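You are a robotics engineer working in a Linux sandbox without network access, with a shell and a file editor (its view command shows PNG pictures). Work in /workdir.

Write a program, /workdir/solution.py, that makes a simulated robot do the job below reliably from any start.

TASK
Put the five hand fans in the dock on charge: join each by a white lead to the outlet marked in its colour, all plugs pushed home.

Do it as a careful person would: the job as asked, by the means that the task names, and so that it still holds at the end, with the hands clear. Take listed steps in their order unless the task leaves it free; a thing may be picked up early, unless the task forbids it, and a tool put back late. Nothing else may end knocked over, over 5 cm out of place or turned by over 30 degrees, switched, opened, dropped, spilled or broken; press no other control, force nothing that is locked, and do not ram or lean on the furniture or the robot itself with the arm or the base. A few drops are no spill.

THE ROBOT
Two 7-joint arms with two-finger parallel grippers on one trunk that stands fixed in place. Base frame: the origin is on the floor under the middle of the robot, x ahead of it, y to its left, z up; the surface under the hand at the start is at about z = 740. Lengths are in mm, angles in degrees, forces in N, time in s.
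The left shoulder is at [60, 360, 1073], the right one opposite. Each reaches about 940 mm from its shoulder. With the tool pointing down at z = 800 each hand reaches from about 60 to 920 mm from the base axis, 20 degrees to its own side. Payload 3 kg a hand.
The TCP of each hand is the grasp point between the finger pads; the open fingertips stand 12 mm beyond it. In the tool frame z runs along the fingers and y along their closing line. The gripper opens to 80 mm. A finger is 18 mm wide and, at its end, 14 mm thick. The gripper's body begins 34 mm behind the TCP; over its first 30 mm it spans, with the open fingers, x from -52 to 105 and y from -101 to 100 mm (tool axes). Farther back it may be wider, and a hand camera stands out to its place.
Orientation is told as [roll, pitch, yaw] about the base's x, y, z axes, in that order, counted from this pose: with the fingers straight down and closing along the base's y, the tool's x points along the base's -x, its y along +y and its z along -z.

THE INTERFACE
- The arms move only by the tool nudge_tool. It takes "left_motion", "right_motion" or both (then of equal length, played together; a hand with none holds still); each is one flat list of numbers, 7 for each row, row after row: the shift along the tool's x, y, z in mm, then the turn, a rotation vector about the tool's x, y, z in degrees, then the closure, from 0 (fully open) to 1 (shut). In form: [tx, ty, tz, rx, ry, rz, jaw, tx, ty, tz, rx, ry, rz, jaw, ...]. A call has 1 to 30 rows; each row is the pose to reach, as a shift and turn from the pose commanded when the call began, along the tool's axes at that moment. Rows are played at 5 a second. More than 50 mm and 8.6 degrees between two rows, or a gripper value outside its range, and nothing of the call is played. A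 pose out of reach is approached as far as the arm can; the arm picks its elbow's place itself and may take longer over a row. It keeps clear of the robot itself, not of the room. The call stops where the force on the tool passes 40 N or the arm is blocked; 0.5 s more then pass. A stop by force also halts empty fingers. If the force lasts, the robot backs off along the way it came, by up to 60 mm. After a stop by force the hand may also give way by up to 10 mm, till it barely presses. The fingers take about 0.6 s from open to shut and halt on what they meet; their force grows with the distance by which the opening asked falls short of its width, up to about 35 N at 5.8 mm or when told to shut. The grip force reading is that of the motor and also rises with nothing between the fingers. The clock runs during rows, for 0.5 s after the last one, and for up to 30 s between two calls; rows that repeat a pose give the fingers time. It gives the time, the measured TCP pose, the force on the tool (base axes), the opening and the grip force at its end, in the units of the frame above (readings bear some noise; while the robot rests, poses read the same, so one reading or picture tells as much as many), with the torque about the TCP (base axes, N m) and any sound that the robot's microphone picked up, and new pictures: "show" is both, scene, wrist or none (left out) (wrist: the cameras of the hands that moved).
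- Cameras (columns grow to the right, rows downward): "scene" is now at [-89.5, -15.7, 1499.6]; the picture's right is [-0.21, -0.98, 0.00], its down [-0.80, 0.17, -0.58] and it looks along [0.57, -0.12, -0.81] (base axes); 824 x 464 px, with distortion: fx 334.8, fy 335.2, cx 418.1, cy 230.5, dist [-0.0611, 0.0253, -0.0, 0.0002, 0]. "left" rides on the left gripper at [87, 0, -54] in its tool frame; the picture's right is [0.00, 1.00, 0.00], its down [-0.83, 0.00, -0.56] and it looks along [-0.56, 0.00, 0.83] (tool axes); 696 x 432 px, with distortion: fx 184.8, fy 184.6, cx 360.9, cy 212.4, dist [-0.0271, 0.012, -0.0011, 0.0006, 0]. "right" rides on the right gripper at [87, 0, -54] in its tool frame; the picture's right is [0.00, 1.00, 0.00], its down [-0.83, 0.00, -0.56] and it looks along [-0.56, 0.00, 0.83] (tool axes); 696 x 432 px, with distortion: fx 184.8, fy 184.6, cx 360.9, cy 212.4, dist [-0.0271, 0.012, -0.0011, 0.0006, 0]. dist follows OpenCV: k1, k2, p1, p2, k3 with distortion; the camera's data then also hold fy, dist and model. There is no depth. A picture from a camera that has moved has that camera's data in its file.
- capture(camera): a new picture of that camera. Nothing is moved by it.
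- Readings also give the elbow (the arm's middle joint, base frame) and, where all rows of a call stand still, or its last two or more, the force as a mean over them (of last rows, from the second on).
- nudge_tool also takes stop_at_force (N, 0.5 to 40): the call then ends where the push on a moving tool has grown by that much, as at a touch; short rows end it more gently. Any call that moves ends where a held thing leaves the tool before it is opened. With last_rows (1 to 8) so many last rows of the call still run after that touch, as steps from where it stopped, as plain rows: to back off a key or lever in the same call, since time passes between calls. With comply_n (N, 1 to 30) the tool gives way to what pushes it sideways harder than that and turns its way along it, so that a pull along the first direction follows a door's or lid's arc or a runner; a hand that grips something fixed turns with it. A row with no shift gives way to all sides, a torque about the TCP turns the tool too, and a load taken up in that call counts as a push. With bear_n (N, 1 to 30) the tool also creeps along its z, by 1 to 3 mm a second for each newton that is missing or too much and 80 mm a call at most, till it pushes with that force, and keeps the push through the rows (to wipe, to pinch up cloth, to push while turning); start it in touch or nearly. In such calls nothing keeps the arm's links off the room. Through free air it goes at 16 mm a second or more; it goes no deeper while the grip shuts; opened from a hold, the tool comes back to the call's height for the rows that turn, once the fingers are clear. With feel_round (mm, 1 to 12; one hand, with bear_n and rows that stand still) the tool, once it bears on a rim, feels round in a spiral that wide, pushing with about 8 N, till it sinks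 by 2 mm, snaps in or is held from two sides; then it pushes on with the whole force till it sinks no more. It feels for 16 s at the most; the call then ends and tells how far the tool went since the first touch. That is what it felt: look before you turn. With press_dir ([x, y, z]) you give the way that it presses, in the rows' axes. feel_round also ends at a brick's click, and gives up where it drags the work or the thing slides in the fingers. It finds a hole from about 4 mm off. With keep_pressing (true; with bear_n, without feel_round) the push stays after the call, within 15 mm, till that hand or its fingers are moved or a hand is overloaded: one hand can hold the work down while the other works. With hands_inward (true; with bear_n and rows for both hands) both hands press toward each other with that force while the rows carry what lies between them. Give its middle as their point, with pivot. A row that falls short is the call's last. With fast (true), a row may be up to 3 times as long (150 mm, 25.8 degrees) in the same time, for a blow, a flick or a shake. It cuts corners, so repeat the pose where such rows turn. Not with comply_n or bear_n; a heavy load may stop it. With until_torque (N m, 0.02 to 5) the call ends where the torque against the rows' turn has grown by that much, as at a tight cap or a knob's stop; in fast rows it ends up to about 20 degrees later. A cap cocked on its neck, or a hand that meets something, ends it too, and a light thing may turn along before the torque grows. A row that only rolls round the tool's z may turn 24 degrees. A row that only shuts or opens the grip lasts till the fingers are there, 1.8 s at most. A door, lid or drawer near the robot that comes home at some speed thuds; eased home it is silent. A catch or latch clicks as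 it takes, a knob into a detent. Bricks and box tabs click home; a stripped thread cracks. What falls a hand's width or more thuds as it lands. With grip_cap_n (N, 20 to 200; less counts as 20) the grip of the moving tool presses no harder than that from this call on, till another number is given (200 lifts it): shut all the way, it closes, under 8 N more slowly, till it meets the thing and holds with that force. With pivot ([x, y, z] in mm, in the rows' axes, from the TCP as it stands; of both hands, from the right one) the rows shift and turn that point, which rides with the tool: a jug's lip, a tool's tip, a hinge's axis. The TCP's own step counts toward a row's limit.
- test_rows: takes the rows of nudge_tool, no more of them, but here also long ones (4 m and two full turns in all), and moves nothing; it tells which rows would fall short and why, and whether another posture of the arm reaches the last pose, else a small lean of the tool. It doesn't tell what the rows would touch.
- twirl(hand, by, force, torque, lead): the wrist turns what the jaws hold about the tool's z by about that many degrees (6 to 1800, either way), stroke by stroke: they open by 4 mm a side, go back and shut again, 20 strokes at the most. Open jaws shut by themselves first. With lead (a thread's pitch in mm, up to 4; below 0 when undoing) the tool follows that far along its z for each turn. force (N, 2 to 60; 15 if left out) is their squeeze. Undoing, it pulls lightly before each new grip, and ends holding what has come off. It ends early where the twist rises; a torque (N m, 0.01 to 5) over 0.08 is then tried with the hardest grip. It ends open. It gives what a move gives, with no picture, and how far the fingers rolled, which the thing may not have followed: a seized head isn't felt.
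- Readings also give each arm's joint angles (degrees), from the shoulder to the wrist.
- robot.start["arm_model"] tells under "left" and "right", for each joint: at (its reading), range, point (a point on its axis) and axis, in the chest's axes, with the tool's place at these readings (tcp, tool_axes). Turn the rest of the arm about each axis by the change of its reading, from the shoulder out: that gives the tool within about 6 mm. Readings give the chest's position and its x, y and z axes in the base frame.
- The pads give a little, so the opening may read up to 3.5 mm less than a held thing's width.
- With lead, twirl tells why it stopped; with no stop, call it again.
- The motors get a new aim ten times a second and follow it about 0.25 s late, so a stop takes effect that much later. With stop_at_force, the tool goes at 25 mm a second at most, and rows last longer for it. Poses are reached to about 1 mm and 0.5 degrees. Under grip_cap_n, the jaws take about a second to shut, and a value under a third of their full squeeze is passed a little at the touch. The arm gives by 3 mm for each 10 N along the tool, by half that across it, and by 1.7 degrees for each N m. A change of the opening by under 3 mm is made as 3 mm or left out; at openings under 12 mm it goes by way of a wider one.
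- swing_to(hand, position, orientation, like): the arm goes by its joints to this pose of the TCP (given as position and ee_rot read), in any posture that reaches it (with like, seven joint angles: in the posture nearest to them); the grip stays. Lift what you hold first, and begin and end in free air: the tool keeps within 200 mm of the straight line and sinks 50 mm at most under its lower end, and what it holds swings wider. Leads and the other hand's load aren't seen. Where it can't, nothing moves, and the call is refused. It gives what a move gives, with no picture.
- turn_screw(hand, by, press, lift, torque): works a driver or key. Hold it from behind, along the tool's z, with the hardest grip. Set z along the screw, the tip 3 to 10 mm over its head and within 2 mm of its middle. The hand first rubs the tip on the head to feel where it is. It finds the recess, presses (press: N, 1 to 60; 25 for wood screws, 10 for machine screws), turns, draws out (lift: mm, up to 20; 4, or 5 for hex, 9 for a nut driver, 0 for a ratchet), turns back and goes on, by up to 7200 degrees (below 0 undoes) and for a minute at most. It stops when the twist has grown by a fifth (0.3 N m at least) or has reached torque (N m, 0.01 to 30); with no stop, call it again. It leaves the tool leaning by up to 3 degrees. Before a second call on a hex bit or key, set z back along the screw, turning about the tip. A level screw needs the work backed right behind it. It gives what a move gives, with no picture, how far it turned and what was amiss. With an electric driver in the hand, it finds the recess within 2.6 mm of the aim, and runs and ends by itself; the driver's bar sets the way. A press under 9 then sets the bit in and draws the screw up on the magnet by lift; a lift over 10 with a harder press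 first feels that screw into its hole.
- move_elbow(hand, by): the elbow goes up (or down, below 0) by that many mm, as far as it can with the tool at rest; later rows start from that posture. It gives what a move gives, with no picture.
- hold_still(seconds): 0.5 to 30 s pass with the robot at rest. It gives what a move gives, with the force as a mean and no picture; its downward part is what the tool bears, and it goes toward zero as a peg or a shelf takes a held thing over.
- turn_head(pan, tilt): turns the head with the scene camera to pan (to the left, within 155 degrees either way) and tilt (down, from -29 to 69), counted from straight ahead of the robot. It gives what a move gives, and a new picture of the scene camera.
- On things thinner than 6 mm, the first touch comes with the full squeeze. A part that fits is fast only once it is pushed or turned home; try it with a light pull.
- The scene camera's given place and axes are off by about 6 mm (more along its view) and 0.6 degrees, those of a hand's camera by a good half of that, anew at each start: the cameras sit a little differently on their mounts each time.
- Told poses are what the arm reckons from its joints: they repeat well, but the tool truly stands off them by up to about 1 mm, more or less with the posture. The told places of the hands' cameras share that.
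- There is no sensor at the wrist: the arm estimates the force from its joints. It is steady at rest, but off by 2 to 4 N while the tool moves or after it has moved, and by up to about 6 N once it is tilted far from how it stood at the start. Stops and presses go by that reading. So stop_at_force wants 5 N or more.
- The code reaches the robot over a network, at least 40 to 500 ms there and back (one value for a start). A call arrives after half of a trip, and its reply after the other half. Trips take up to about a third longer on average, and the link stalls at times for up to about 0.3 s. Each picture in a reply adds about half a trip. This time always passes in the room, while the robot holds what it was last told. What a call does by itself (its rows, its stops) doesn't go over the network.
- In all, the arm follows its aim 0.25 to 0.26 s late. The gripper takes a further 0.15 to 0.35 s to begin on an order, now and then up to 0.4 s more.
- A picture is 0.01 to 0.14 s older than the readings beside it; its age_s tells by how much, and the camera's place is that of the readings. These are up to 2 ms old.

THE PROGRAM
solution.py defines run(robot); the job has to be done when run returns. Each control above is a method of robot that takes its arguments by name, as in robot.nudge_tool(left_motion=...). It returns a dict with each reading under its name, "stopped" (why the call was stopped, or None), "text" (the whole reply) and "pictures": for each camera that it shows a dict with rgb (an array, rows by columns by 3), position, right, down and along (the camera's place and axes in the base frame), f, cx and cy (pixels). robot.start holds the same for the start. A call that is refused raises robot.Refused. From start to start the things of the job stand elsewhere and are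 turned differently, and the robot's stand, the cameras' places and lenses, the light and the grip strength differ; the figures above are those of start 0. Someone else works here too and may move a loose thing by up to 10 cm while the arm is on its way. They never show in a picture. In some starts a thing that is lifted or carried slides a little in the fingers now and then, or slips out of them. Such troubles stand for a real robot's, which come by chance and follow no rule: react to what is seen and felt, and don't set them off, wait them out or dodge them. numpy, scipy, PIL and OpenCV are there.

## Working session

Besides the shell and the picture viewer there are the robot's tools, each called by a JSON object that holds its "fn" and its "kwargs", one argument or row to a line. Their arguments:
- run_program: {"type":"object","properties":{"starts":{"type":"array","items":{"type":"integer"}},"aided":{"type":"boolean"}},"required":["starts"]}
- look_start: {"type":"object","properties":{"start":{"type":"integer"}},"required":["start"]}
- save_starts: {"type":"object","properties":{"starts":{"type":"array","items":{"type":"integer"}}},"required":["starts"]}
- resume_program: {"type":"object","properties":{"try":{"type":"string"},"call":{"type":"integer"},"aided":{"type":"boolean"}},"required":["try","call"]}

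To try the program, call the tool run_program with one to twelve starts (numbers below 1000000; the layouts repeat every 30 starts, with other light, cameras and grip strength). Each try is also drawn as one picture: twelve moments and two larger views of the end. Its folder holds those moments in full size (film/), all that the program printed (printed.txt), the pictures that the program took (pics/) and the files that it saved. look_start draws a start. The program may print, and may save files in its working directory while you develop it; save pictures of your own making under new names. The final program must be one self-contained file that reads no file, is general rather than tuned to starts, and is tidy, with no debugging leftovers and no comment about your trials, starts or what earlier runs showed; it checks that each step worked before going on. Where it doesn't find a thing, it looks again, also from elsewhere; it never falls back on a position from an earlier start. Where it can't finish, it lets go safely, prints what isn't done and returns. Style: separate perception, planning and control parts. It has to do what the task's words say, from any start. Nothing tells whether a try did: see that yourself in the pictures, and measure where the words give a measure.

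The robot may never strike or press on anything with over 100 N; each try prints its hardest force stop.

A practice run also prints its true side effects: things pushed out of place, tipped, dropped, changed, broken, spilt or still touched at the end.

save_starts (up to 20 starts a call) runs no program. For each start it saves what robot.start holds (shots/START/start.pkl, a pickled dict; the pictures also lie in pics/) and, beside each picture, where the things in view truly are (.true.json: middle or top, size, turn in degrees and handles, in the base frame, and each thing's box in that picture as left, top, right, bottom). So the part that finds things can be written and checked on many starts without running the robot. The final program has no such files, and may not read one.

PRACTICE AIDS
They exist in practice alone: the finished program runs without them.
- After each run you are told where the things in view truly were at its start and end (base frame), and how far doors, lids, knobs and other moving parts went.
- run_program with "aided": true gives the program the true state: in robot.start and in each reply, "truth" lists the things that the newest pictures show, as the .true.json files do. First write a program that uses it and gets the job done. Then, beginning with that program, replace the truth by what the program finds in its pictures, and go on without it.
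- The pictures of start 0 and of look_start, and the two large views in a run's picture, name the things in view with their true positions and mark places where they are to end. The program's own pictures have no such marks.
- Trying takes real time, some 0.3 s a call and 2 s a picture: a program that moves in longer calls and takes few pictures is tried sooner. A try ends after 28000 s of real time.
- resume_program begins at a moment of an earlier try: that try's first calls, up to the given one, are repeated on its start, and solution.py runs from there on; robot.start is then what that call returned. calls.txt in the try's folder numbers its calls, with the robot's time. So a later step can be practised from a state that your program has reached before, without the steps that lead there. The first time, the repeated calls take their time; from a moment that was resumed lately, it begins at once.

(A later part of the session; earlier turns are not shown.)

```bash
cd /workdir; cat src/h_job.py
```

```text
# ============================================================================
# The job
# ============================================================================

TABLE_GUESS = 740.0
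PARKING = vec(400, 560, 1060)
# (yaw, tilt, the camera's place in the dock's frame) for the left hand; mirrored for the right.
CALIBRATION_VIEWS = [(0, -34, (0, 0, 190)), (0, 10, (-10, 60, 170)), (0, 45, (-110, 0, 125)),
                     (-55, 0, (-50, 85, 160)), (-110, -15, (10, 70, 175))]
SURVEY_PLACES = [(-45, -130, 215), (-120, -20, 200), (-45, 90, 215), (-120, 200, 200), (-30, 310, 205)]
FAR_SURVEY_PLACE = (-100, 440, 200)
# The camera's place and the tool's tilt.
DOCK_VIEWS = [(-90, -100, 175, 10), (10, -60, 230, -15), (-60, 0, 195, 0), (10, 60, 230, -15), (-90, 100, 175, 10)]
LOOSE_OPENING = 10.0        # hides little of a picture and still can't shut on a cord
SURVEY_REACH = 130.0        # how far past the robot's middle a hand's camera goes
ROUNDS = 2
STEPS_PER_PLUG = 14
RUN_IN = 22.0               # a plug is drawn forward by this much as it is laid down, which straightens its cord
PUSH_FORCE = 28.0
SEARCH_PATTERN = [(0, 0), (1.4, 0), (-1.4, 0), (0, 1.4), (0, -1.4), (2.8, 0), (-2.8, 0)]
LEAN_PATTERN = [(0, 0), (-2, 0), (2, 0), (0, 1.5), (0, -1.5), (-4, 0), (4, 0)]


class Job:
    def __init__(self, robot):
        self.robot = robot
        self.arms = {hand: Arm(robot, hand) for hand in SIDE}
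        self.working = None             # the arm that is over the table
        self.rough_dock = None          # the dock's frame as the head's camera has it
        self.leads = []                 # the unfinished leads as last seen
        self.lead = None                # the one of them that is being worked on
        self.seated = set()             # (shape, fan) of each plug that is home
        self.begin_plug()
        self.taken_at = None            # the station at which the plug in the fingers was picked up

    def begin_plug(self):
        self.setbacks = self.scrapes_in_a_row = self.safety_moves = 0
        self.tried_places = []          # (point, radius) where a plug has been laid down
        self.tried_grasps = []          # where the cord has been reached for

    # ---- arms

    def park(self, arm):
        arm.withdraw(PARKING * (1, arm.side, 1))

    def take_over(self, hand):
        """Get the other arm out of the way, and this one ready over the table."""
        arm = self.arms[hand]
        if self.working not in (None, arm):
            self.park(self.working)
        elif self.working is arm:
            along = np.clip(arm.side * arm.dock.frame.local(arm.station.p)[1], 0, 300)
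            arm.withdraw(arm.dock.frame.apply((-80, arm.side * along, 220)))
        self.working = arm
        return arm

    def route(self, arm, goal):
        """Stations that lead up, over everything, and to the place above goal."""
        height = (arm.dock.table if arm.dock else TABLE_GUESS) + TRAVEL_HEIGHT
        rise = [arm.station.at_height(height)] if arm.station.p[2] < height - 25 else []
        return rise + [goal if goal.p[2] > height - 25 else goal.at_height(height)]

    def look_from(self, arm, station):
        arm.move(*self.route(arm, station), station)
        return arm.look()

    # ---- the dock

    def find_dock(self):
        best = (None, 0.0)
        for pan, tilt in ((0, 54), (-18, 50), (18, 50), (0, 40)):
            view = View(self.robot.turn_head(pan=pan, tilt=tilt)["pictures"]["scene"])
            best = max(best, locate_dock(view, TABLE_GUESS), key=lambda found: found[1])
            if best[1] > 2.7:
                break
        return best[0]

    def measure_dock(self, arm):
        rough = self.rough_dock
        for attempt in range(3):
            frame, views = rough.nudged(vec(-15 * attempt, 20 * attempt * arm.side, 0, 0, 0, 0)), []
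            for yaw, tilt, place in CALIBRATION_VIEWS:
                place = frame.apply(vec(*place) * (1, arm.side, 1))
                views.append(self.look_from(arm, camera_station(place, heading(frame.R[:, 0]) + yaw * arm.side, tilt)))
                if len(views) == 1:
                    rough, _ = locate_labels(views[0], rough)
                    frame = frame if attempt else rough
            result = calibrate(views, rough)
            if result:
                arm.mount, arm.dock = result
                debug("dock", arm.hand, arm.mount, arm.dock.frame.p, arm.dock.yaw, arm.dock.outlet_of_fan)  #DBG
                return
        raise Setback("the dock could not be measured")

    def check_dock(self):
        """Strike off the plugs that no longer stand in their holes."""
        arm = self.take_over(self.working.hand)
        views = self.dock_views(arm, arm.dock.frame.p)
        debug("final", views[-1].no)  #DBG
        for shape, fan in [key for key in self.seated if gone_from(views, key[0], self.hole(arm, *key))]:
            print(f"The {shape.name} plug of fan {fan + 1} from the left has come out.")
            self.seated.remove((shape, fan))
            if shape is LARGE:
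                self.leads.append(Lead(socket=arm.dock.sockets[fan]))

    def hole(self, arm, shape, fan):
        return arm.dock.sockets[fan] if shape is SMALL else arm.dock.outlets[arm.dock.outlet_of_fan[fan]]

    # ---- the table

    def survey_views(self, arm, places):
        arm.opening = LOOSE_OPENING
        farthest = -SURVEY_REACH - arm.side * arm.dock.frame.p[1]
        places = [arm.dock.frame.apply((x, max(y, farthest) * arm.side, z)) for x, y, z in places]
        if np.linalg.norm(places[-1] - arm.station.p) < np.linalg.norm(places[0] - arm.station.p):
            places.reverse()
        return [self.look_from(arm, camera_station(place, arm.dock.yaw)) for place in places]

    def dock_views(self, arm, place):
        """Pictures of the dock, from above and from the front, round this place in its row."""
        arm.opening = LOOSE_OPENING
        middle = arm.side * max(arm.side * arm.dock.frame.local(place)[1], -60 - arm.side * arm.dock.frame.p[1])
        return [self.look_from(arm, camera_station(arm.dock.frame.apply((x, middle + y, z)), arm.dock.yaw, tilt))
                for x, y, z, tilt in DOCK_VIEWS]

    def take_stock(self, arm, views):
        """Find the plugs in these pictures of the table and regroup the leads."""
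        survey = Survey(views, arm.dock, obstacles(arm.dock, [self.hole(arm, *key) for key in self.seated]))
        debug_survey(arm, survey)  #DBG
        self.leads = pair_plugs(survey, self.leads)
        return survey

    def overview(self):
        """Look over the whole table with both hands, each of which first measures the dock."""
        views = []
        for hand in SIDE:
            arm = self.take_over(hand)
            if not arm.dock:
                self.measure_dock(arm)
            views += self.survey_views(arm, SURVEY_PLACES[1:] + [FAR_SURVEY_PLACE] * bool(self.seated))
        edge = self.take_stock(arm, views).front_edge()
        for arm in self.arms.values():
            arm.dock.edge = edge if np.isinf(arm.dock.edge) else arm.dock.edge

    def survey(self, arm):
        """Look over this arm's part of the table, from other places after a setback, and find the lead in hand."""
        places = np.array(SURVEY_PLACES) + [(0, 0, 0), (-25, 40, 0), (25, -40, 0)][self.setbacks % 3]
        outermost = max([arm.side * arm.dock.frame.local(p.pose.p)[1] for p in self.lead.plugs], default=0)
        if outermost > 340 or self.setbacks > 1:
            places = np.vstack([places, FAR_SURVEY_PLACE])
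        survey = self.take_stock(arm, self.survey_views(arm, places))
        same = [lead for lead in self.leads if lead.socket is self.lead.socket]
        if not same:
            self.leads.append(self.lead)
            raise Setback("no lead is in sight")
        self.lead = min(same, key=lambda lead: unlike(lead, self.lead) + 0.01 * sum(
            np.linalg.norm(lead.plugs[0].pose.p - old.pose.p) for old in self.lead.plugs if lead.plugs))
        debug_leads(self)  #DBG
        return survey

    # ---- handling plugs on the table

    def approach(self, arm, plug, station, opening):
        """Look from above a station and come down close over it. Returns the plug as seen there, and the station
        moved with it."""
        arm.opening = opening
        arm.go(*self.route(arm, station), station.shifted(45 * UP), step=32)
        view = arm.look()
        seen = plug_at(view, plug)
        debug_plug("close", view, seen)  #DBG
        if not seen:
            raise Setback(f"the {plug.shape.name} plug is no longer where it was")
        return seen, arm.close_in(station.following(plug.pose, seen.pose), (16,))

    def lower(self, arm, station, beyond=0.0):
        """Go down to a station, or a little beyond, till something is felt. Returns the height above the station."""
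        for height, step in ((4.0, 4.0), (-beyond, 1.5)):
            if arm.station.p[2] > station.p[2] + height and arm.move(station.shifted(height * UP), step=step,
                                                                     rest=int(height <= 0), stop_at_force=6.0):
                break
        debug("down", arm.pose.p[2] - station.p[2], arm.force)  #DBG
        return arm.pose.p[2] - station.p[2]

    def take(self, arm, plug, station):
        """From just above the leaning grasp, touch the table and shut. Returns the plug in tool axes."""
        gap = self.lower(arm, station, 2.5)
        gap = gap if gap < 1.5 else self.lower(arm, station, 2.5)
        if gap > 2.5:
            raise Setback("the hand met something above the table")
        width = arm.grip(0.0)
        debug("grip", width)  #DBG
        if abs(width - plug.shape.body[1] + 0.7) > 0.9:
            raise Setback(f"the fingers didn't shut cleanly on the {plug.shape.name} plug")
        self.taken_at = arm.station
        held = arm.pose.inverse() @ lying(plug.shape, plug.pose.p, arm.station.yaw + 180,
                                          arm.pose.p[2] - fingertip_depth(GRASP_TILT) - max(gap - 0.7, 0))
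        return Plug(plug.shape, Pose(held.p * (1, 0, 1), TOOL_DOWN @ turn(0, GRASP_TILT, 0) @ turn(0, 0, 180)))

    def let_go(self, arm):
        """Open a little and draw the fingers back along themselves."""
        self.taken_at = None
        arm.grip(min(arm.width + 9, FULL_OPENING))
        arm.move(arm.station.shifted(-32 * arm.aim.R[:, 2] + 6 * UP), step=12, rest=0)

    def can_insert(self, arm, way, grasp, hole):
        """Whether the arm can go this way to a leaning grasp, and on from there to the hole."""
        over = Station(hole + (-10, 0, 25), arm.dock.yaw, 90 + GRASP_TILT)
        return arm.can_follow(*way, grasp, *carrying_way(grasp, over.shifted(80 * UP), self.lead.socket), over)

    def plan_carry(self, arm, survey, lead, plug, hole, limit, avoid):
        """The best grasp under this cost and a resting place, both in reach: (grasp, place, lift), or None."""
        grasps = [g for g in upright_grasps(arm.hand, plug, Relief(survey, self.leads, plug)) if g.cost < limit]
        if not grasps:
            return None
        relief = Relief(survey, self.leads, plug, with_own_cord=False)
        places = resting_places(arm.hand, plug, lead, relief, (arm.dock.edge + 26, 60), hole, self.tried_places + avoid)
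        flipped = [g for g in grasps if faces_tip(g.station, plug) != faces_tip(grasps[0].station, plug)]
        places = [place for cost, place in places[:8] if cost < places[0][0] + 40 + 20 * self.setbacks]
        for grasp, place in itertools.product(grasps[:1] + flipped[:1], places):
            start, end = grasp.station, grasp.station.following(plug.pose, place)
            leaning = leaning_station(arm.hand, Plug(plug.shape, place), relief.table)
            if faces_tip(start, plug) and abs(end.yaw - leaning.yaw) > 90:
                continue
            if arm.can_follow(*self.route(arm, start), start, end, leaning.shifted(40 * UP), leaning):
                hull = np.vstack([hand_points(grasp.opening), box_corners((-33, -9, 0), (33, 9, 14))])
                behind = end.shifted(-RUN_IN * place.R[:, 0])
                way = np.vstack([a.toward(b, share).pose.apply(hull) for a, b in ((start, behind), (behind, end))
                                 for share in np.linspace(0, 1, 16)])
                return grasp, place, relief.blockage(way)[1] + 22
        return None

    def carry(self, arm, plug, grasp, place, lift):
        """Take a plug from above and set it down, still in the fingers. Returns whether it met nothing but table."""
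        debug("carry", plug.shape.name, grasp.cost, grasp.station.p, grasp.station.angles, place.p, heading(-place.R[:, 0]))  #DBG
        seen, start = self.approach(arm, plug, grasp.station, grasp.opening)
        if self.lower(arm, start) > 4.0:
            raise Setback("the fingers met something above the table")
        if arm.grip(0.0) < 5:
            raise Setback(f"the fingers missed the {plug.shape.name} plug")
        debug("grip", arm.width)  #DBG
        self.taken_at = arm.station
        end = arm.station.following(seen.pose, place)
        end = end.at_height(max(end.p[2] + place.p[2] - seen.pose.p[2], arm.dock.table + fingertip_depth(end.tilt)))
        plug.pose = place
        self.tried_places.append((place.p, 30.0))
        self.scrapes_in_a_row = 0
        arm.go(arm.station.shifted(lift * UP), end.shifted(lift * UP - RUN_IN * plug.axis), end.shifted(lift * UP),
               end.shifted(10 * UP), step=22, rest=0)
        if arm.width < 5:
            raise Setback(f"the {plug.shape.name} plug slipped out of the fingers")
        gap = self.lower(arm, end)
        self.taken_at = None
        return gap < 2.2

    def regrasp(self, arm, plug, relief):
        """Change from the upright to the leaning grasp, with the loosened fingers keeping the plug in line.

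        The hand follows a plug that its cord pushes out of them."""
        station = leaning_station(arm.hand, plug, relief.table)
        arm.grip(plug.shape.body[1] + 4)
        arm.go(*leaning_over(arm.station, station, relief.table), stop_at_force=14.0)
        for _ in range(4):
            view = arm.look()
            plug = plug_near(view, plug, arm.dock)
            debug_plug("caged", view, plug)  #DBG
            if not plug or plug.roll > 25:
                break
            along, aside, _ = (leaning_station(arm.hand, plug, relief.table).p - station.p) @ turn(0, 0, station.yaw)
            askew = abs(wrap(heading(-plug.axis) - station.yaw))
            if abs(along) < 6 and abs(aside) < (arm.opening - plug.shape.body[1]) / 2 + 1 and askew < 22:
                station = station.shifted(along * direction(station.yaw))
                if abs(along) > 2:
                    arm.go(station.shifted(2.5 * UP), step=3)
                return self.take(arm, plug, station)
            grasp = leaning_grasp(arm.hand, plug, relief)
            if not grasp or abs(grasp.station.yaw - station.yaw) > 45:
< truncated lines 279-290 >
...         self.scrapes_in_a_row += 1
                debug("scrape", plug.shape.name, start.p, start.angles, shift)  #DBG
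                if self.lower(arm, self.approach(arm, plug, start, 0.0)[1]) > 5.0:
                    raise Setback("the fingers met something above the plug")
                arm.move(arm.station.shifted(shift), step=3, stop_at_force=12.0)
                arm.move(arm.station.shifted(30 * UP - 0.2 * shift), step=12, rest=0)
                plug.pose = plug.pose.shifted(shift)
                return True
        return False

    def cord_of(self, arm, survey, shape):
        """The plug in question, and its cord in space from there on, with the evidence for each point.

        The cord is followed from the other end if the plug isn't in sight."""
        plug, tether, dock = self.lead.plug(shape), self.lead.socket, arm.dock
        if not (self.lead.plugs or tether is not None):
            raise Setback("the lead isn't in sight")
        views = survey.pictures
        if not plug or dock.frame.local(plug.tail)[0] > -45:
            views = views + self.dock_views(arm, self.lead.plugs[0].tail if self.lead.plugs else tether)
        if plug:
            return plug, *follow_cord(views, dock, plug.tail, -plug.axis, 150)
        start, way = (tether + 33 * UP, UP) if tether is not None else (self.lead.plugs[0].tail, -self.lead.plugs[0].axis)
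        cord, evidence = (part[::-1] for part in follow_cord(views, dock, start, way, CORD_LENGTH))
        if any(np.linalg.norm(cord[:30] - self.hole(arm, *key) - 45 * UP, axis=1).min() < 25 for key in self.seated):
            raise Setback(f"the {shape.name} plug's cord can't be told from one that is plugged in")
        outward = heading(cord[0] - cord[8])
        plug = Plug(shape, lying(shape, cord[0] + 20 * direction(outward), outward, dock.table))
        return plug, cord[:38], evidence[:38]

    def plan_haul(self, arm, survey, shape, hole):
        """A grasp on the cord near this plug, a resting place and the way there, all in reach; or None."""
        plug, cord, evidence = self.cord_of(arm, survey, shape)
        debug("cord", arm.dock.frame.local(cord[::6]).round().tolist(), evidence.mean())  #DBG
        relief = Relief(survey, self.leads, plug, with_own_cord=False)
        avoid = self.tried_places + [(other.pose.p, 55.0) for other in {plug, *survey.plugs}]
        grasps = cord_grasps(arm.hand, cord, evidence, Relief(survey, self.leads))
        grasps = [g for g in grasps if all(np.linalg.norm(g.station.p - p) > 12 for p in self.tried_grasps)]
        for grasp in grasps[:40:8]:
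            k = int(grasp.slack / CORD_STEP)
            for _, place in resting_places(arm.hand, plug, self.lead, relief, (arm.dock.edge + 45, -65), hole, avoid,
                                           CORD_LENGTH - 60 - grasp.slack)[:12]:
                way = hauling_way(arm.hand, grasp, plug, cord[k] - cord[k - 2], place, relief, self.lead.socket)
                if way and arm.can_follow(*self.route(arm, grasp.station), grasp.station, *way):
                    return grasp, place, way
        return None

    def haul(self, arm, survey, shape, hole):
        """Lift a plug that can't be seen or got at by its cord, and lay it down in the open."""
        plan = self.plan_haul(arm, survey, shape, hole)
        if not plan:
            return False
        grasp, place, way = plan
        debug("haul", grasp.slack, grasp.cost, grasp.station.p, grasp.station.yaw, place.p, heading(-place.R[:, 0]))  #DBG
        self.tried_grasps.append(grasp.station.p)
        arm.opening = grasp.opening
        arm.go(*self.route(arm, grasp.station), grasp.station.shifted(45 * UP), step=32)
        self.lower(arm, arm.close_in(grasp.station, (16,)), 2.0)
        width = arm.grip(0.0)
        debug("grip", width)  #DBG
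        if not 1.0 < width < 7.5:
            raise Setback("the fingers missed the cord")
        self.tried_places.append((place.p, 30.0))
        self.scrapes_in_a_row = 0
        arm.move(*way, step=5, stop_at_force=8.0)
        debug_after(self, arm)  #DBG
        self.let_go(arm)
        return True

    def pick(self, arm, survey, plug, hole):
        """Get the plug into the leaning grasp and return it in tool axes; or, where that can't be done yet, move it
        or a plug that is in its way, and return None."""
        relief = Relief(survey, self.leads, plug)
        grasp = leaning_grasp(arm.hand, plug, relief)
        if grasp and self.can_insert(arm, self.route(arm, grasp.station), grasp.station, hole):
            return self.take(arm, *self.approach(arm, plug, grasp.station, grasp.opening))
        may_scrape = self.scrapes_in_a_row < 3 and not plug.on_edge
        plan = self.plan_carry(arm, survey, self.lead, plug, hole, CLEAN, [])
        if not plan and (may_scrape and self.scrape(arm, plug, relief) or self.clear_away(arm, survey, plug, hole)
                         or self.haul(arm, survey, plug.shape, hole)):
            return None
        plan = plan or self.plan_carry(arm, survey, self.lead, plug, hole, np.inf, [])
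        if not plan:
            raise Setback(f"the {plug.shape.name} plug can't be got at")
        relief = Relief(survey, self.leads, plug, with_own_cord=False)
        flat = self.carry(arm, plug, *plan) and -2.0 < arm.width - plug.shape.body[1] < 1.2
        station = leaning_station(arm.hand, plug, relief.table)
        if flat and faces_tip(arm.station, plug) and self.can_insert(arm, [], station, hole):
            return self.regrasp(arm, plug, relief)
        if arm.width < plug.shape.body[2] + 0.5:
            raise Setback(f"the {plug.shape.name} plug stood on its edge")
        self.let_go(arm)
        return None

    def make_safe(self, arm, survey, hole):
        """Bring the large plug away from the dock if it lies so near that its cord would drag it into a corner."""
        large = self.lead.large
        if not large or arm.dock.frame.local(large.pose.p)[0] < SAFE_X + 15 or self.safety_moves == 2:
            return False
        self.safety_moves += 1
        avoid = [(plug.pose.p, 60.0) for plug in self.lead.plugs if plug is not large]
        plan = self.plan_carry(arm, survey, self.lead, large, hole, CLEAN, avoid)
        if not plan:
            return self.haul(arm, survey, LARGE, hole)
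        self.carry(arm, large, *plan)
        self.let_go(arm)
        return True

    def clear_away(self, arm, survey, plug, hole):
        """Carry off the nearest plug that crowds this one, if any can be taken."""
        others = [(np.linalg.norm(other.pose.p - plug.pose.p), lead, other) for lead in self.leads
                  for other in lead.plugs if other is not plug]
        for gap, lead, other in sorted(others, key=lambda entry: entry[0]):
            plan = gap < 65 and self.plan_carry(arm, survey, lead, other, hole if lead is self.lead else None, CLEAN,
                                                [(plug.pose.p, 85.0)] * 2)
            if plan:
                self.carry(arm, other, *plan)
                self.let_go(arm)
                return True
        return False

    # ---- plugging in

    def check_hold(self, arm, view, held):
        if arm.width < 5:
            raise Setback(f"the {held.shape.name} plug slipped out of the fingers")
        seen = plug_in_fingers(view, Plug(held.shape, arm.pose @ held.pose))
        debug_plug("held", view, seen)  #DBG
        pose = arm.pose.inverse() @ seen.pose
        debug("held change", held.pose.local(pose.p), rotvec_of(held.pose.R.T @ pose.R), arm.width)  #DBG
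        return Plug(held.shape, pose) if seen.score > 0.3 else held

    def check_hole(self, arm, view, shape, hole):
        """The hole, moved sideways to where the picture that shows the held plug has it."""
        frame = Pose(hole, arm.dock.frame.R)
        aside = find_middle(view, frame, (-22, 6), 20.0)
        debug("hole", aside)  #DBG
        return frame.apply((0, aside, 0)) if abs(aside) < 2.6 else hole

    def push(self, arm, target, mouth):
        """Push straight down from target, firmly. Returns how deep the tip then is."""
        arm.move(target.at_height(mouth.p[2] - 20), step=1.3, stop_at_force=max(PUSH_FORCE - max(arm.force[2], 0), 6))
        debug("push", arm.pose.p - mouth.p, arm.force, arm.snapped, arm.width)  #DBG
        return mouth.p[2] - arm.pose.p[2]

    def sweep(self, arm, mouth, side):
        """Brush a cord off the hole with the held plug's tip, coming from this side."""
        start, end = mouth.shifted(13 * side + 1.5 * UP), mouth.shifted(-6 * side + 1.5 * UP)
        arm.go(start.shifted(9 * UP), step=4)
        debug("sweep", side)  #DBG
        if self.lower(arm, start) < 1.2:
            arm.move(end, step=2, stop_at_force=6.0)

    def plug_in(self, arm, held, hole):
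        shape, dock = held.shape, arm.dock
        way = carrying_way(arm.station, insertion_station(hole, held, dock, 80), self.lead.socket)
        arm.go(way[0], step=10, rest=0)
        arm.go(*way[1:], step=28, rest=2)
        view = arm.look()
        held, hole = self.check_hold(arm, view, held), self.check_hole(arm, view, shape, hole)
        mouth = insertion_station(hole, held, dock, 0, 90 + GRASP_TILT - (2.5 if shape is SMALL else 0))
        forward, left = dock.frame.R[:, 0], dock.frame.R[:, 1]
        misses, sides = list(SEARCH_PATTERN), [left, -left, -forward]
        arm.close_in(mouth, (22, 9))
        while misses:
            target = arm.close_in(mouth.shifted(dock.frame.R @ (*misses[0], 0)), (4, 2.5))
            arm.snapped = False
            debug("aim", misses[0], arm.pose.p - mouth.p)  #DBG
            depth = self.push(arm, target, mouth)
            for lean in LEAN_PATTERN:
                if depth > 2.5 and not arm.snapped:
                    arm.move(mouth.shifted(dock.frame.R @ (*lean, 0)).at_height(arm.station.p[2]), step=1.0,
                             stop_at_force=12.0)
                    depth = self.push(arm, arm.station, mouth)
            if arm.snapped:
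                if depth < shape.tip[0] - 1.5:
                    self.push(arm, arm.station, mouth)
                self.let_go(arm)
                arm.move(arm.station.shifted(-60 * arm.aim.R[:, 2] + 10 * UP), step=20, rest=0)
                debug_after(self, arm)  #DBG
                return
            arm.go(arm.station.at_height(max(arm.station.p[2], mouth.p[2]) + 4), step=3, rest=0)
            if depth < -2 and sides:
                self.sweep(arm, mouth, sides.pop(0))
            else:
                misses.pop(0)
        debug_after(self, arm)  #DBG
        raise Setback(f"the {shape.name} plug didn't go into its hole")

    # ---- one fan

    def recover(self, arm):
        """Lay back what the fingers hold, and get clear."""
        if self.taken_at and arm.width > 5:
            arm.move(*self.route(arm, self.taken_at), self.taken_at.shifted(14 * UP), step=25)
            self.lower(arm, self.taken_at, 1.0)
        self.let_go(arm)

    def advance(self, arm, fan, shape, stuck):
        """Look at the table and do the next thing that brings this fan's plug nearer to its hole."""
        survey, hole = self.survey(arm), self.hole(arm, shape, fan)
        plug = self.lead.plug(shape)
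        if stuck and self.haul(arm, survey, shape, hole) or shape is SMALL and self.make_safe(arm, survey, hole):
            return
        if not plug:
            raise Setback(f"the {shape.name} plug isn't in sight")
        held = self.pick(arm, survey, plug, hole)
        if held:
            self.plug_in(arm, held, hole)
            self.seated.add((shape, fan))

    def hand_for(self, fan, shape, other):
        """The hand on the side of the plug or its fan, or else the other one."""
        plug, dock = self.lead.plug(shape), self.working.dock
        offset = dock.frame.local(plug.pose.p)[1] if plug else 0.0
        side = offset if abs(offset) > 190 else ROW[fan] or (-plug.axis[1] if plug and shape is SMALL else self.working.side)
        other = other and (not plug or abs(plug.pose.p[1]) < 260)
        return "left" if (side > 0) != other else "right"

    def seat(self, fan, shape):
        self.begin_plug()
        in_a_row = 0
        for _ in range(STEPS_PER_PLUG):
            try:
                arm = self.take_over(self.hand_for(fan, shape, self.setbacks % 5 > 2))
                self.advance(arm, fan, shape, in_a_row >= (2 if self.lead.plug(shape) else 1))
                in_a_row = 0
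            except Setback as setback:
                print(f"Trying again: {setback}.")
                self.recover(self.working)
                self.setbacks, in_a_row = self.setbacks + 1, in_a_row + 1
            if (shape, fan) in self.seated:
                return True
            if in_a_row == 6:
                break
        return False

    def connect(self, fan):
        dock = self.working.dock
        if (SMALL, fan) in self.seated:
            self.lead = min((lead for lead in self.leads if lead.socket is not None),
                            key=lambda lead: np.linalg.norm(lead.socket - dock.sockets[fan]))
        else:
            free = [lead for lead in self.leads if lead.socket is None]
            if not free:
                return
            self.lead = lead_for(fan, self.lacking(SMALL), free, dock)
            if not self.seat(fan, SMALL):
                return
            self.lead.small, self.lead.cord, self.lead.socket = None, None, dock.sockets[fan]
        if self.seat(fan, LARGE):
            self.leads.remove(self.lead)

    # ---- all fans

    def lacking(self, shape):
        return [fan for fan in range(len(ROW)) if (shape, fan) not in self.seated]

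    def work(self):
        for arm in self.arms.values():
            self.park(arm)
        self.rough_dock = self.find_dock()
        for _ in range(ROUNDS):
            fans = self.lacking(LARGE)
            if not fans:
                break
            self.overview()
            while fans:
                fan = next_fan(fans, self.working.dock)
                debug("FAN", fan, self.working.dock.edge)  #DBG
                self.connect(fan)
                fans.remove(fan)
            self.check_dock()

    def finish(self):
        """Get the hands clear and tell what is left undone."""
        if self.working:
            if self.working.width < LOOSE_OPENING - 2 or self.taken_at:
                self.recover(self.working)
            with contextlib.suppress(Setback):
                self.park(self.working)
        for shape in (SMALL, LARGE):
            for fan in self.lacking(shape):
                print(f"Not done: the {shape.name} plug for fan {fan + 1} from the left isn't home.")
        _print("seated", len(self.seated), "setbacks", _D["n"])  #DBG


def run(robot):
    job = Job(robot)
    try:
        job.work()
    except Setback as setback:
        print(f"Stopping: {setback}.")
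    finally:
        job.finish()
        debug_end(robot)  #DBG
```

```bash
cd /workdir; cat src/g_ctl.py; cat build.py ed.py res.py lg.py dbg.py
```

```text
# ============================================================================
# Control
# ============================================================================

class Setback(Exception):
    """A step didn't work out; the job looks again and goes on from what it finds."""


class Arm:
    """One arm with its gripper and camera."""

    def __init__(self, robot, hand):
        self.robot, self.hand, self.side = robot, hand, SIDE[hand]
        self.reply = robot.start
        self.mount = np.zeros(6)
        self.dock = None
        self.snapped = False            # whether a plug has been heard to go home
        self.opening = min(self.width, FULL_OPENING)
        self.station = Station(np.zeros(3))
        self._adopt_pose()

    @property
    def pose(self):
        angles = Rotation.from_euler("xyz", self.reply[self.hand + "_ee_rot"], degrees=True)
        return Pose(vec(*self.reply[self.hand + "_position"]), angles.as_matrix() @ TOOL_DOWN)

    @property
    def width(self):
        return self.reply[self.hand + "_grip_width"]

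    @property
    def force(self):
        return vec(*self.reply[self.hand + "_contact_force"])

    def _adopt_pose(self):
        """Count from the measured pose, as the robot does after a stop."""
        self.aim = self.pose
        pitch, roll, yaw = Rotation.from_matrix(self.aim.R @ TOOL_DOWN).as_euler("yxz", degrees=True)
        self.station = Station(self.aim.p, self.station.yaw + wrap(yaw - self.station.yaw), -pitch, roll)

    def _note(self, reply):
        self.reply = reply
        self.snapped |= any(line.startswith("heard") and "snap" in line for line in reply["text"].splitlines())
        debug_reply(self, reply)  #DBG

    def _path(self, stations, step, angle):
        path, here = [], self.station
        for goal in stations:
            swing = np.linalg.norm(goal.angles - here.angles)
            count = max(1, int(np.ceil(max(np.linalg.norm(goal.p - here.p) / step, swing / angle))))
            path += [here.toward(goal, (k + 1) / count) for k in range(count)]
            here = goal
        return path

    def _rows(self, path):
        closure = 1 - self.opening / FULL_OPENING
        rows = [(*self.aim.local(s.p), *rotvec_of(self.aim.R.T @ s.pose.R), closure) for s in path]
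        return {self.hand + "_motion": [float(value) for row in rows for value in row]}

    def can_follow(self, *stations):
        for step, angle in ((100, 25), (200, 45), (400, 90)):
            path = self._path(stations, step, angle)
            if len(path) <= 30:
                try:
                    return "fall short" not in self.robot.test_rows(**self._rows(path))["text"]
                except self.robot.Refused:
                    break
        return False

    def move(self, *stations, step=40.0, rest=1, **options):
        """Go through these stations. Returns why the move ended early, or None."""
        path = self._path(stations, step, 7.5)
        path += path[-1:] * rest
        for start in range(0, len(path), 20):
            part = path[start:start + 20]
            try:
                self._note(self.robot.nudge_tool(**self._rows(part), **options))
            except self.robot.Refused as refusal:
                self._adopt_pose()
                return str(refusal)
            self.station, self.aim = part[-1], part[-1].pose
            short = "out of reach" in self.reply["text"] or np.linalg.norm(self.pose.p - self.aim.p) > 12
            if self.reply["stopped"] or short or "bear_n" in options:
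                self._adopt_pose()
                return self.reply["stopped"] or ("out of reach" if short else None)
        return None

    def go(self, *stations, **options):
        """A move that has to get through."""
        why = self.move(*stations, **options)
        if why:
            debug("stopped", why[:90], self.force)  #DBG
            raise Setback(f"the {self.hand} arm didn't get through")

    def close_in(self, target, heights, **options):
        """Come down over a target by stages, each making up for what the arm missed sideways in the last."""
        offset = np.zeros(3)
        for height in heights:
            self.go(target.shifted(height * UP + offset), step=14, **options)
            offset = offset + np.clip(0.9 * (target.p - self.pose.p) * (1, 1, 0), -2, 2)
        return target.shifted(offset)

    def grip(self, opening):
        self.opening = opening
        self.move(self.station, rest=2)
        return self.width

    def look(self):
        reply = self.robot.capture(camera=self.hand)
        view = View(reply["pictures"][self.hand], self.mount, self.pose, self.width)
        debug_view(self, reply, view)  #DBG
        return view

    def _swing(self, place):
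        like = [-self.side * heading(place - (60, 360 * self.side, 0)), -20, 0, 145, 0, 58, 0]
        try:
            self._note(self.robot.swing_to(hand=self.hand, position=[float(v) for v in place],
                                           orientation=[0.0, 0.0, 0.0], like=[float(v) for v in like]))
        except self.robot.Refused:
            return False
        self.station = Station(place)
        self._adopt_pose()
        return np.linalg.norm(self.pose.p - place) < 20

    def withdraw(self, place):
        """Rise clear of everything and swing to this place, into the posture in the middle of the joints' ranges."""
        high = self.station.at_height(max(self.station.p[2], place[2]))
        for station in (high, replace(high, tilt=0.0), high.toward(Station(place), 0.5), Station(place)):
            self.move(station, rest=0)
            if self.pose.p[2] > place[2] - 50 and self._swing(place):
                return
            debug("withdraw failed", self.pose.p, self.reply[self.hand + "_joint angles"])  #DBG
        if np.linalg.norm(self.pose.p - place) > 40:
            raise Setback(f"the {self.hand} arm couldn't draw back")
import glob,sys,re
final='final' in sys.argv
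src=''.join(open(f).read() for f in sorted(glob.glob('/workdir/src/*.py')))
if final: src=''.join(l for l in src.splitlines(True) if '#DBG' not in l)
else: src+=open('/workdir/dbg.py').read()
open('/workdir/solution.py' if 'out' in sys.argv or final else '/workdir/sol_dev.py','w').write(src)
def sub(f,a,b,n=1):
    f='/workdir/src/'+f+'.py'; s=open(f).read(); assert s.count(a)>=1,(f,a[:60]); open(f,'w').write(s.replace(a,b) if n==0 else s.replace(a,b,n))
def between(f,a,b,new):
    f='/workdir/src/'+f+'.py'; s=open(f).read(); i=s.index(a); j=s.index(b,i) if b else len(s); open(f,'w').write(s[:i]+new+s[j:])
# python3 res.py RUN k fan S|L x,y seated(e.g. S2,L2,S1) [all] -> solution.py that goes on before survey k; prints the call to resume from
import sys,pickle,os,numpy as np
run,k,fan,shape,xy,seated=sys.argv[1:7]; k=int(k)
D=pickle.load(open(f'runs/{run}/dbg.pkl','rb')); os.system('python3 build.py out')
st={}
for s in D['surveys']:
    v=D['views'][s['views'][-1]]; st[v['hand']]=(v['mount'].tolist(),[np.array(a).tolist() for a in s['dock']])
v=D['views'][D['surveys'][k]['views'][0]]; t=v['t']
calls=[l.split() for l in open(f'runs/{run}/calls.txt')]
call=[c for c in calls if float(c[1])<=t+0.06 and c[3]=='nudge_tool'][-1]
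open('solution.py','a').write(f'''

def run(robot):
    J=Job(robot)
    for h,(m,d) in {st}.items():
        a=J.arms[h]; a.mount=np.array(m); a.dock=Dock(Pose(np.array(d[0]),np.array(d[1])),np.array(d[2]),np.array(d[3]),d[4])
    arm=J.working=J.arms['{v['hand']}']; 
    for a in J.arms.values(): a.dock.edge=-168.0
    sh={{'S':SMALL,'L':LARGE}}; fan={fan}; shape=sh['{shape}']
    J.seated={{(sh[s[0]],int(s[1])) for s in '{seated}'.split(',') if len(s)==2}}
    try:
        S=Survey(J.survey_views(arm,SURVEY_PLACES),arm.dock,obstacles(arm.dock,[J.hole(arm,*key) for key in J.seated]))
        J.leads=pair_plugs(S,[]); at=arm.dock.frame.apply(({xy},-30))
        J.lead=min(J.leads,key=lambda l:min(np.linalg.norm(p.pose.p-at) for p in l.plugs))
        if shape is LARGE:
            p=min(S.plugs,key=lambda p:np.linalg.norm(p.pose.p-at))
            J.lead=Lead(large=p if np.linalg.norm(p.pose.p-at)<25 else None,socket=arm.dock.sockets[fan]); J.leads=[l for l in J.leads if l.small]+[J.lead]
        ok=J.seat(fan,shape)
        _print('ok',ok,'setbacks',_D['n'])
    finally: debug_end(robot)
''')
print('call',call)
# compact log: python3 lg.py RUN t0 t1 [width]
import sys,re,glob
r=glob.glob(f'runs/{sys.argv[1]}')[0]; t0,t1=float(sys.argv[2]),float(sys.argv[3]); w=int(sys.argv[4]) if len(sys.argv)>4 else 130
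for l in open(r+'/log.txt'):
    m=re.match(r'\[(\d+)\] +(.*)',l)
    if not m or not t0<=int(m[1])<=t1: continue
    s=re.sub(r' +',' ',m[2]).replace('[ ','[').replace('. ',' ').replace('Trying again: ','')
    if s.startswith(('joints','held change','hole','aim (0, 0)','! heard: snap','held ')): continue
    if s.startswith('down') and abs(float(s.split()[1]))<1.3: continue
    if s.startswith('survey'): s=re.sub(r'\[(\d+), .*?\] ',r'v\1 ',s,count=1); s=re.sub(r' e\[.*?\]','',s)
    if s.startswith('! stopped in row'): s=re.sub(r'\(.*?hand\): the force on the tool passed its limit','',s)[:40]
    print(m[1],s[:w])

import pickle as _pk, sys as _sys, time as _tm
np.set_printoptions(precision=1,suppress=True,linewidth=200)
_D={'views':[],'surveys':[],'plugs':[],'t':0,'n':0}
_F=open('log.txt','w') if __name__!='sol_dev' else _sys.stdout
_print=print
def debug(*a):
    _print(f"[{_D['t']:.0f}]",*[round(float(x),2) if isinstance(x,(float,np.floating)) else x for x in a],file=_F,flush=True)
def debug_reply(arm,r):
    _D['t']=r['t']
    ex=[l for l in r['text'].split('\n') if not l.startswith(('left_','right_','chest','head','t:','stops so','pictures','left joints','right joints')) and 'joints allow' not in l and 'changed by as much as was asked' not in l]
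    if ex: debug('   !',' | '.join(ex)[:150])
def debug_view(arm,r,v):
    p=dict(r['pictures'][arm.hand]); p['rgb']=cv2.imencode('.png',p['rgb'])[1]
    v.no=len(_D['views']); v.truth=r.get('truth'); _D['views'].append(dict(pic=p,hand=arm.hand,tool=(v.tool.p,v.tool.R),opening=v.opening,mount=arm.mount,truth=r.get('truth'),t=_D['t']))
def _cmp(views,p):
    T=[x for v in views for x in (v.truth or []) if 'plug' in x['name']]
    s=f"{p.shape.name[0]}{p.pose.p.round()} h{heading(p.axis):.0f} r{p.roll:.0f} p{p.pitch:.0f} s{p.score:.2f}"
    if T:
        x=min(T,key=lambda x:np.linalg.norm(x['centre']-p.pose.p)); e=x['centre']-p.pose.p
        s+=f" e{p.pose.local(x['centre'])} tilt{x['tilt']}" if x['name'][0]==p.shape.name[0] and np.linalg.norm(e)<9 else ' FALSE'
    return s
def debug_survey(arm,S):
    d=S.dock; _D['surveys'].append(dict(views=[v.no for v in S.views],dock=(d.frame.p,d.frame.R,d.outlets,d.sockets,d.outlet_of_fan),t=_D['t']))
    odd=[s for p in S.plugs for s in [_cmp(S.views,p)] if 'FALSE' in s or p.score<.6 or p.roll>10 or abs(p.pitch)>3]
    debug('survey',len(_D['surveys'])-1,[v.no for v in S.views],len(S.plugs),'plugs;',' / '.join(odd))
def debug_plug(tag,v,p):
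    if p is None: return debug(tag,v.no,None)
    _D['plugs'].append((tag,v.no,p.shape.name,p.pose.p.copy(),p.pose.R.copy(),p.score)); debug(tag,v.no,_cmp([v],p))
def debug_leads(J):
    f=lambda p:'-' if p is None else '%d,%d'%tuple(J.working.dock.frame.local(p.pose.p)[:2])
    debug('  leads',*[f"{'*' if l is J.lead else ''}[{f(l.small)} {f(l.large)} d{l.doubt:.0f}{'' if l.cord is None else 'c'}]" for l in J.leads])
def debug_after(J,arm):
    v=arm.look(); debug('after',v.no)
def debug_final(J):
    arm=J.working; v=J.dock_views(arm,arm.dock.frame.apply((0,110*arm.side,0)))[-1]
    debug('final',v.no)
def debug_end(robot):
    _pk.dump(_D,open('dbg.pkl','wb'))

if __name__!='sol_dev':
    def print(*a): _D['n']+=1; debug('SETBACK',*a)
```

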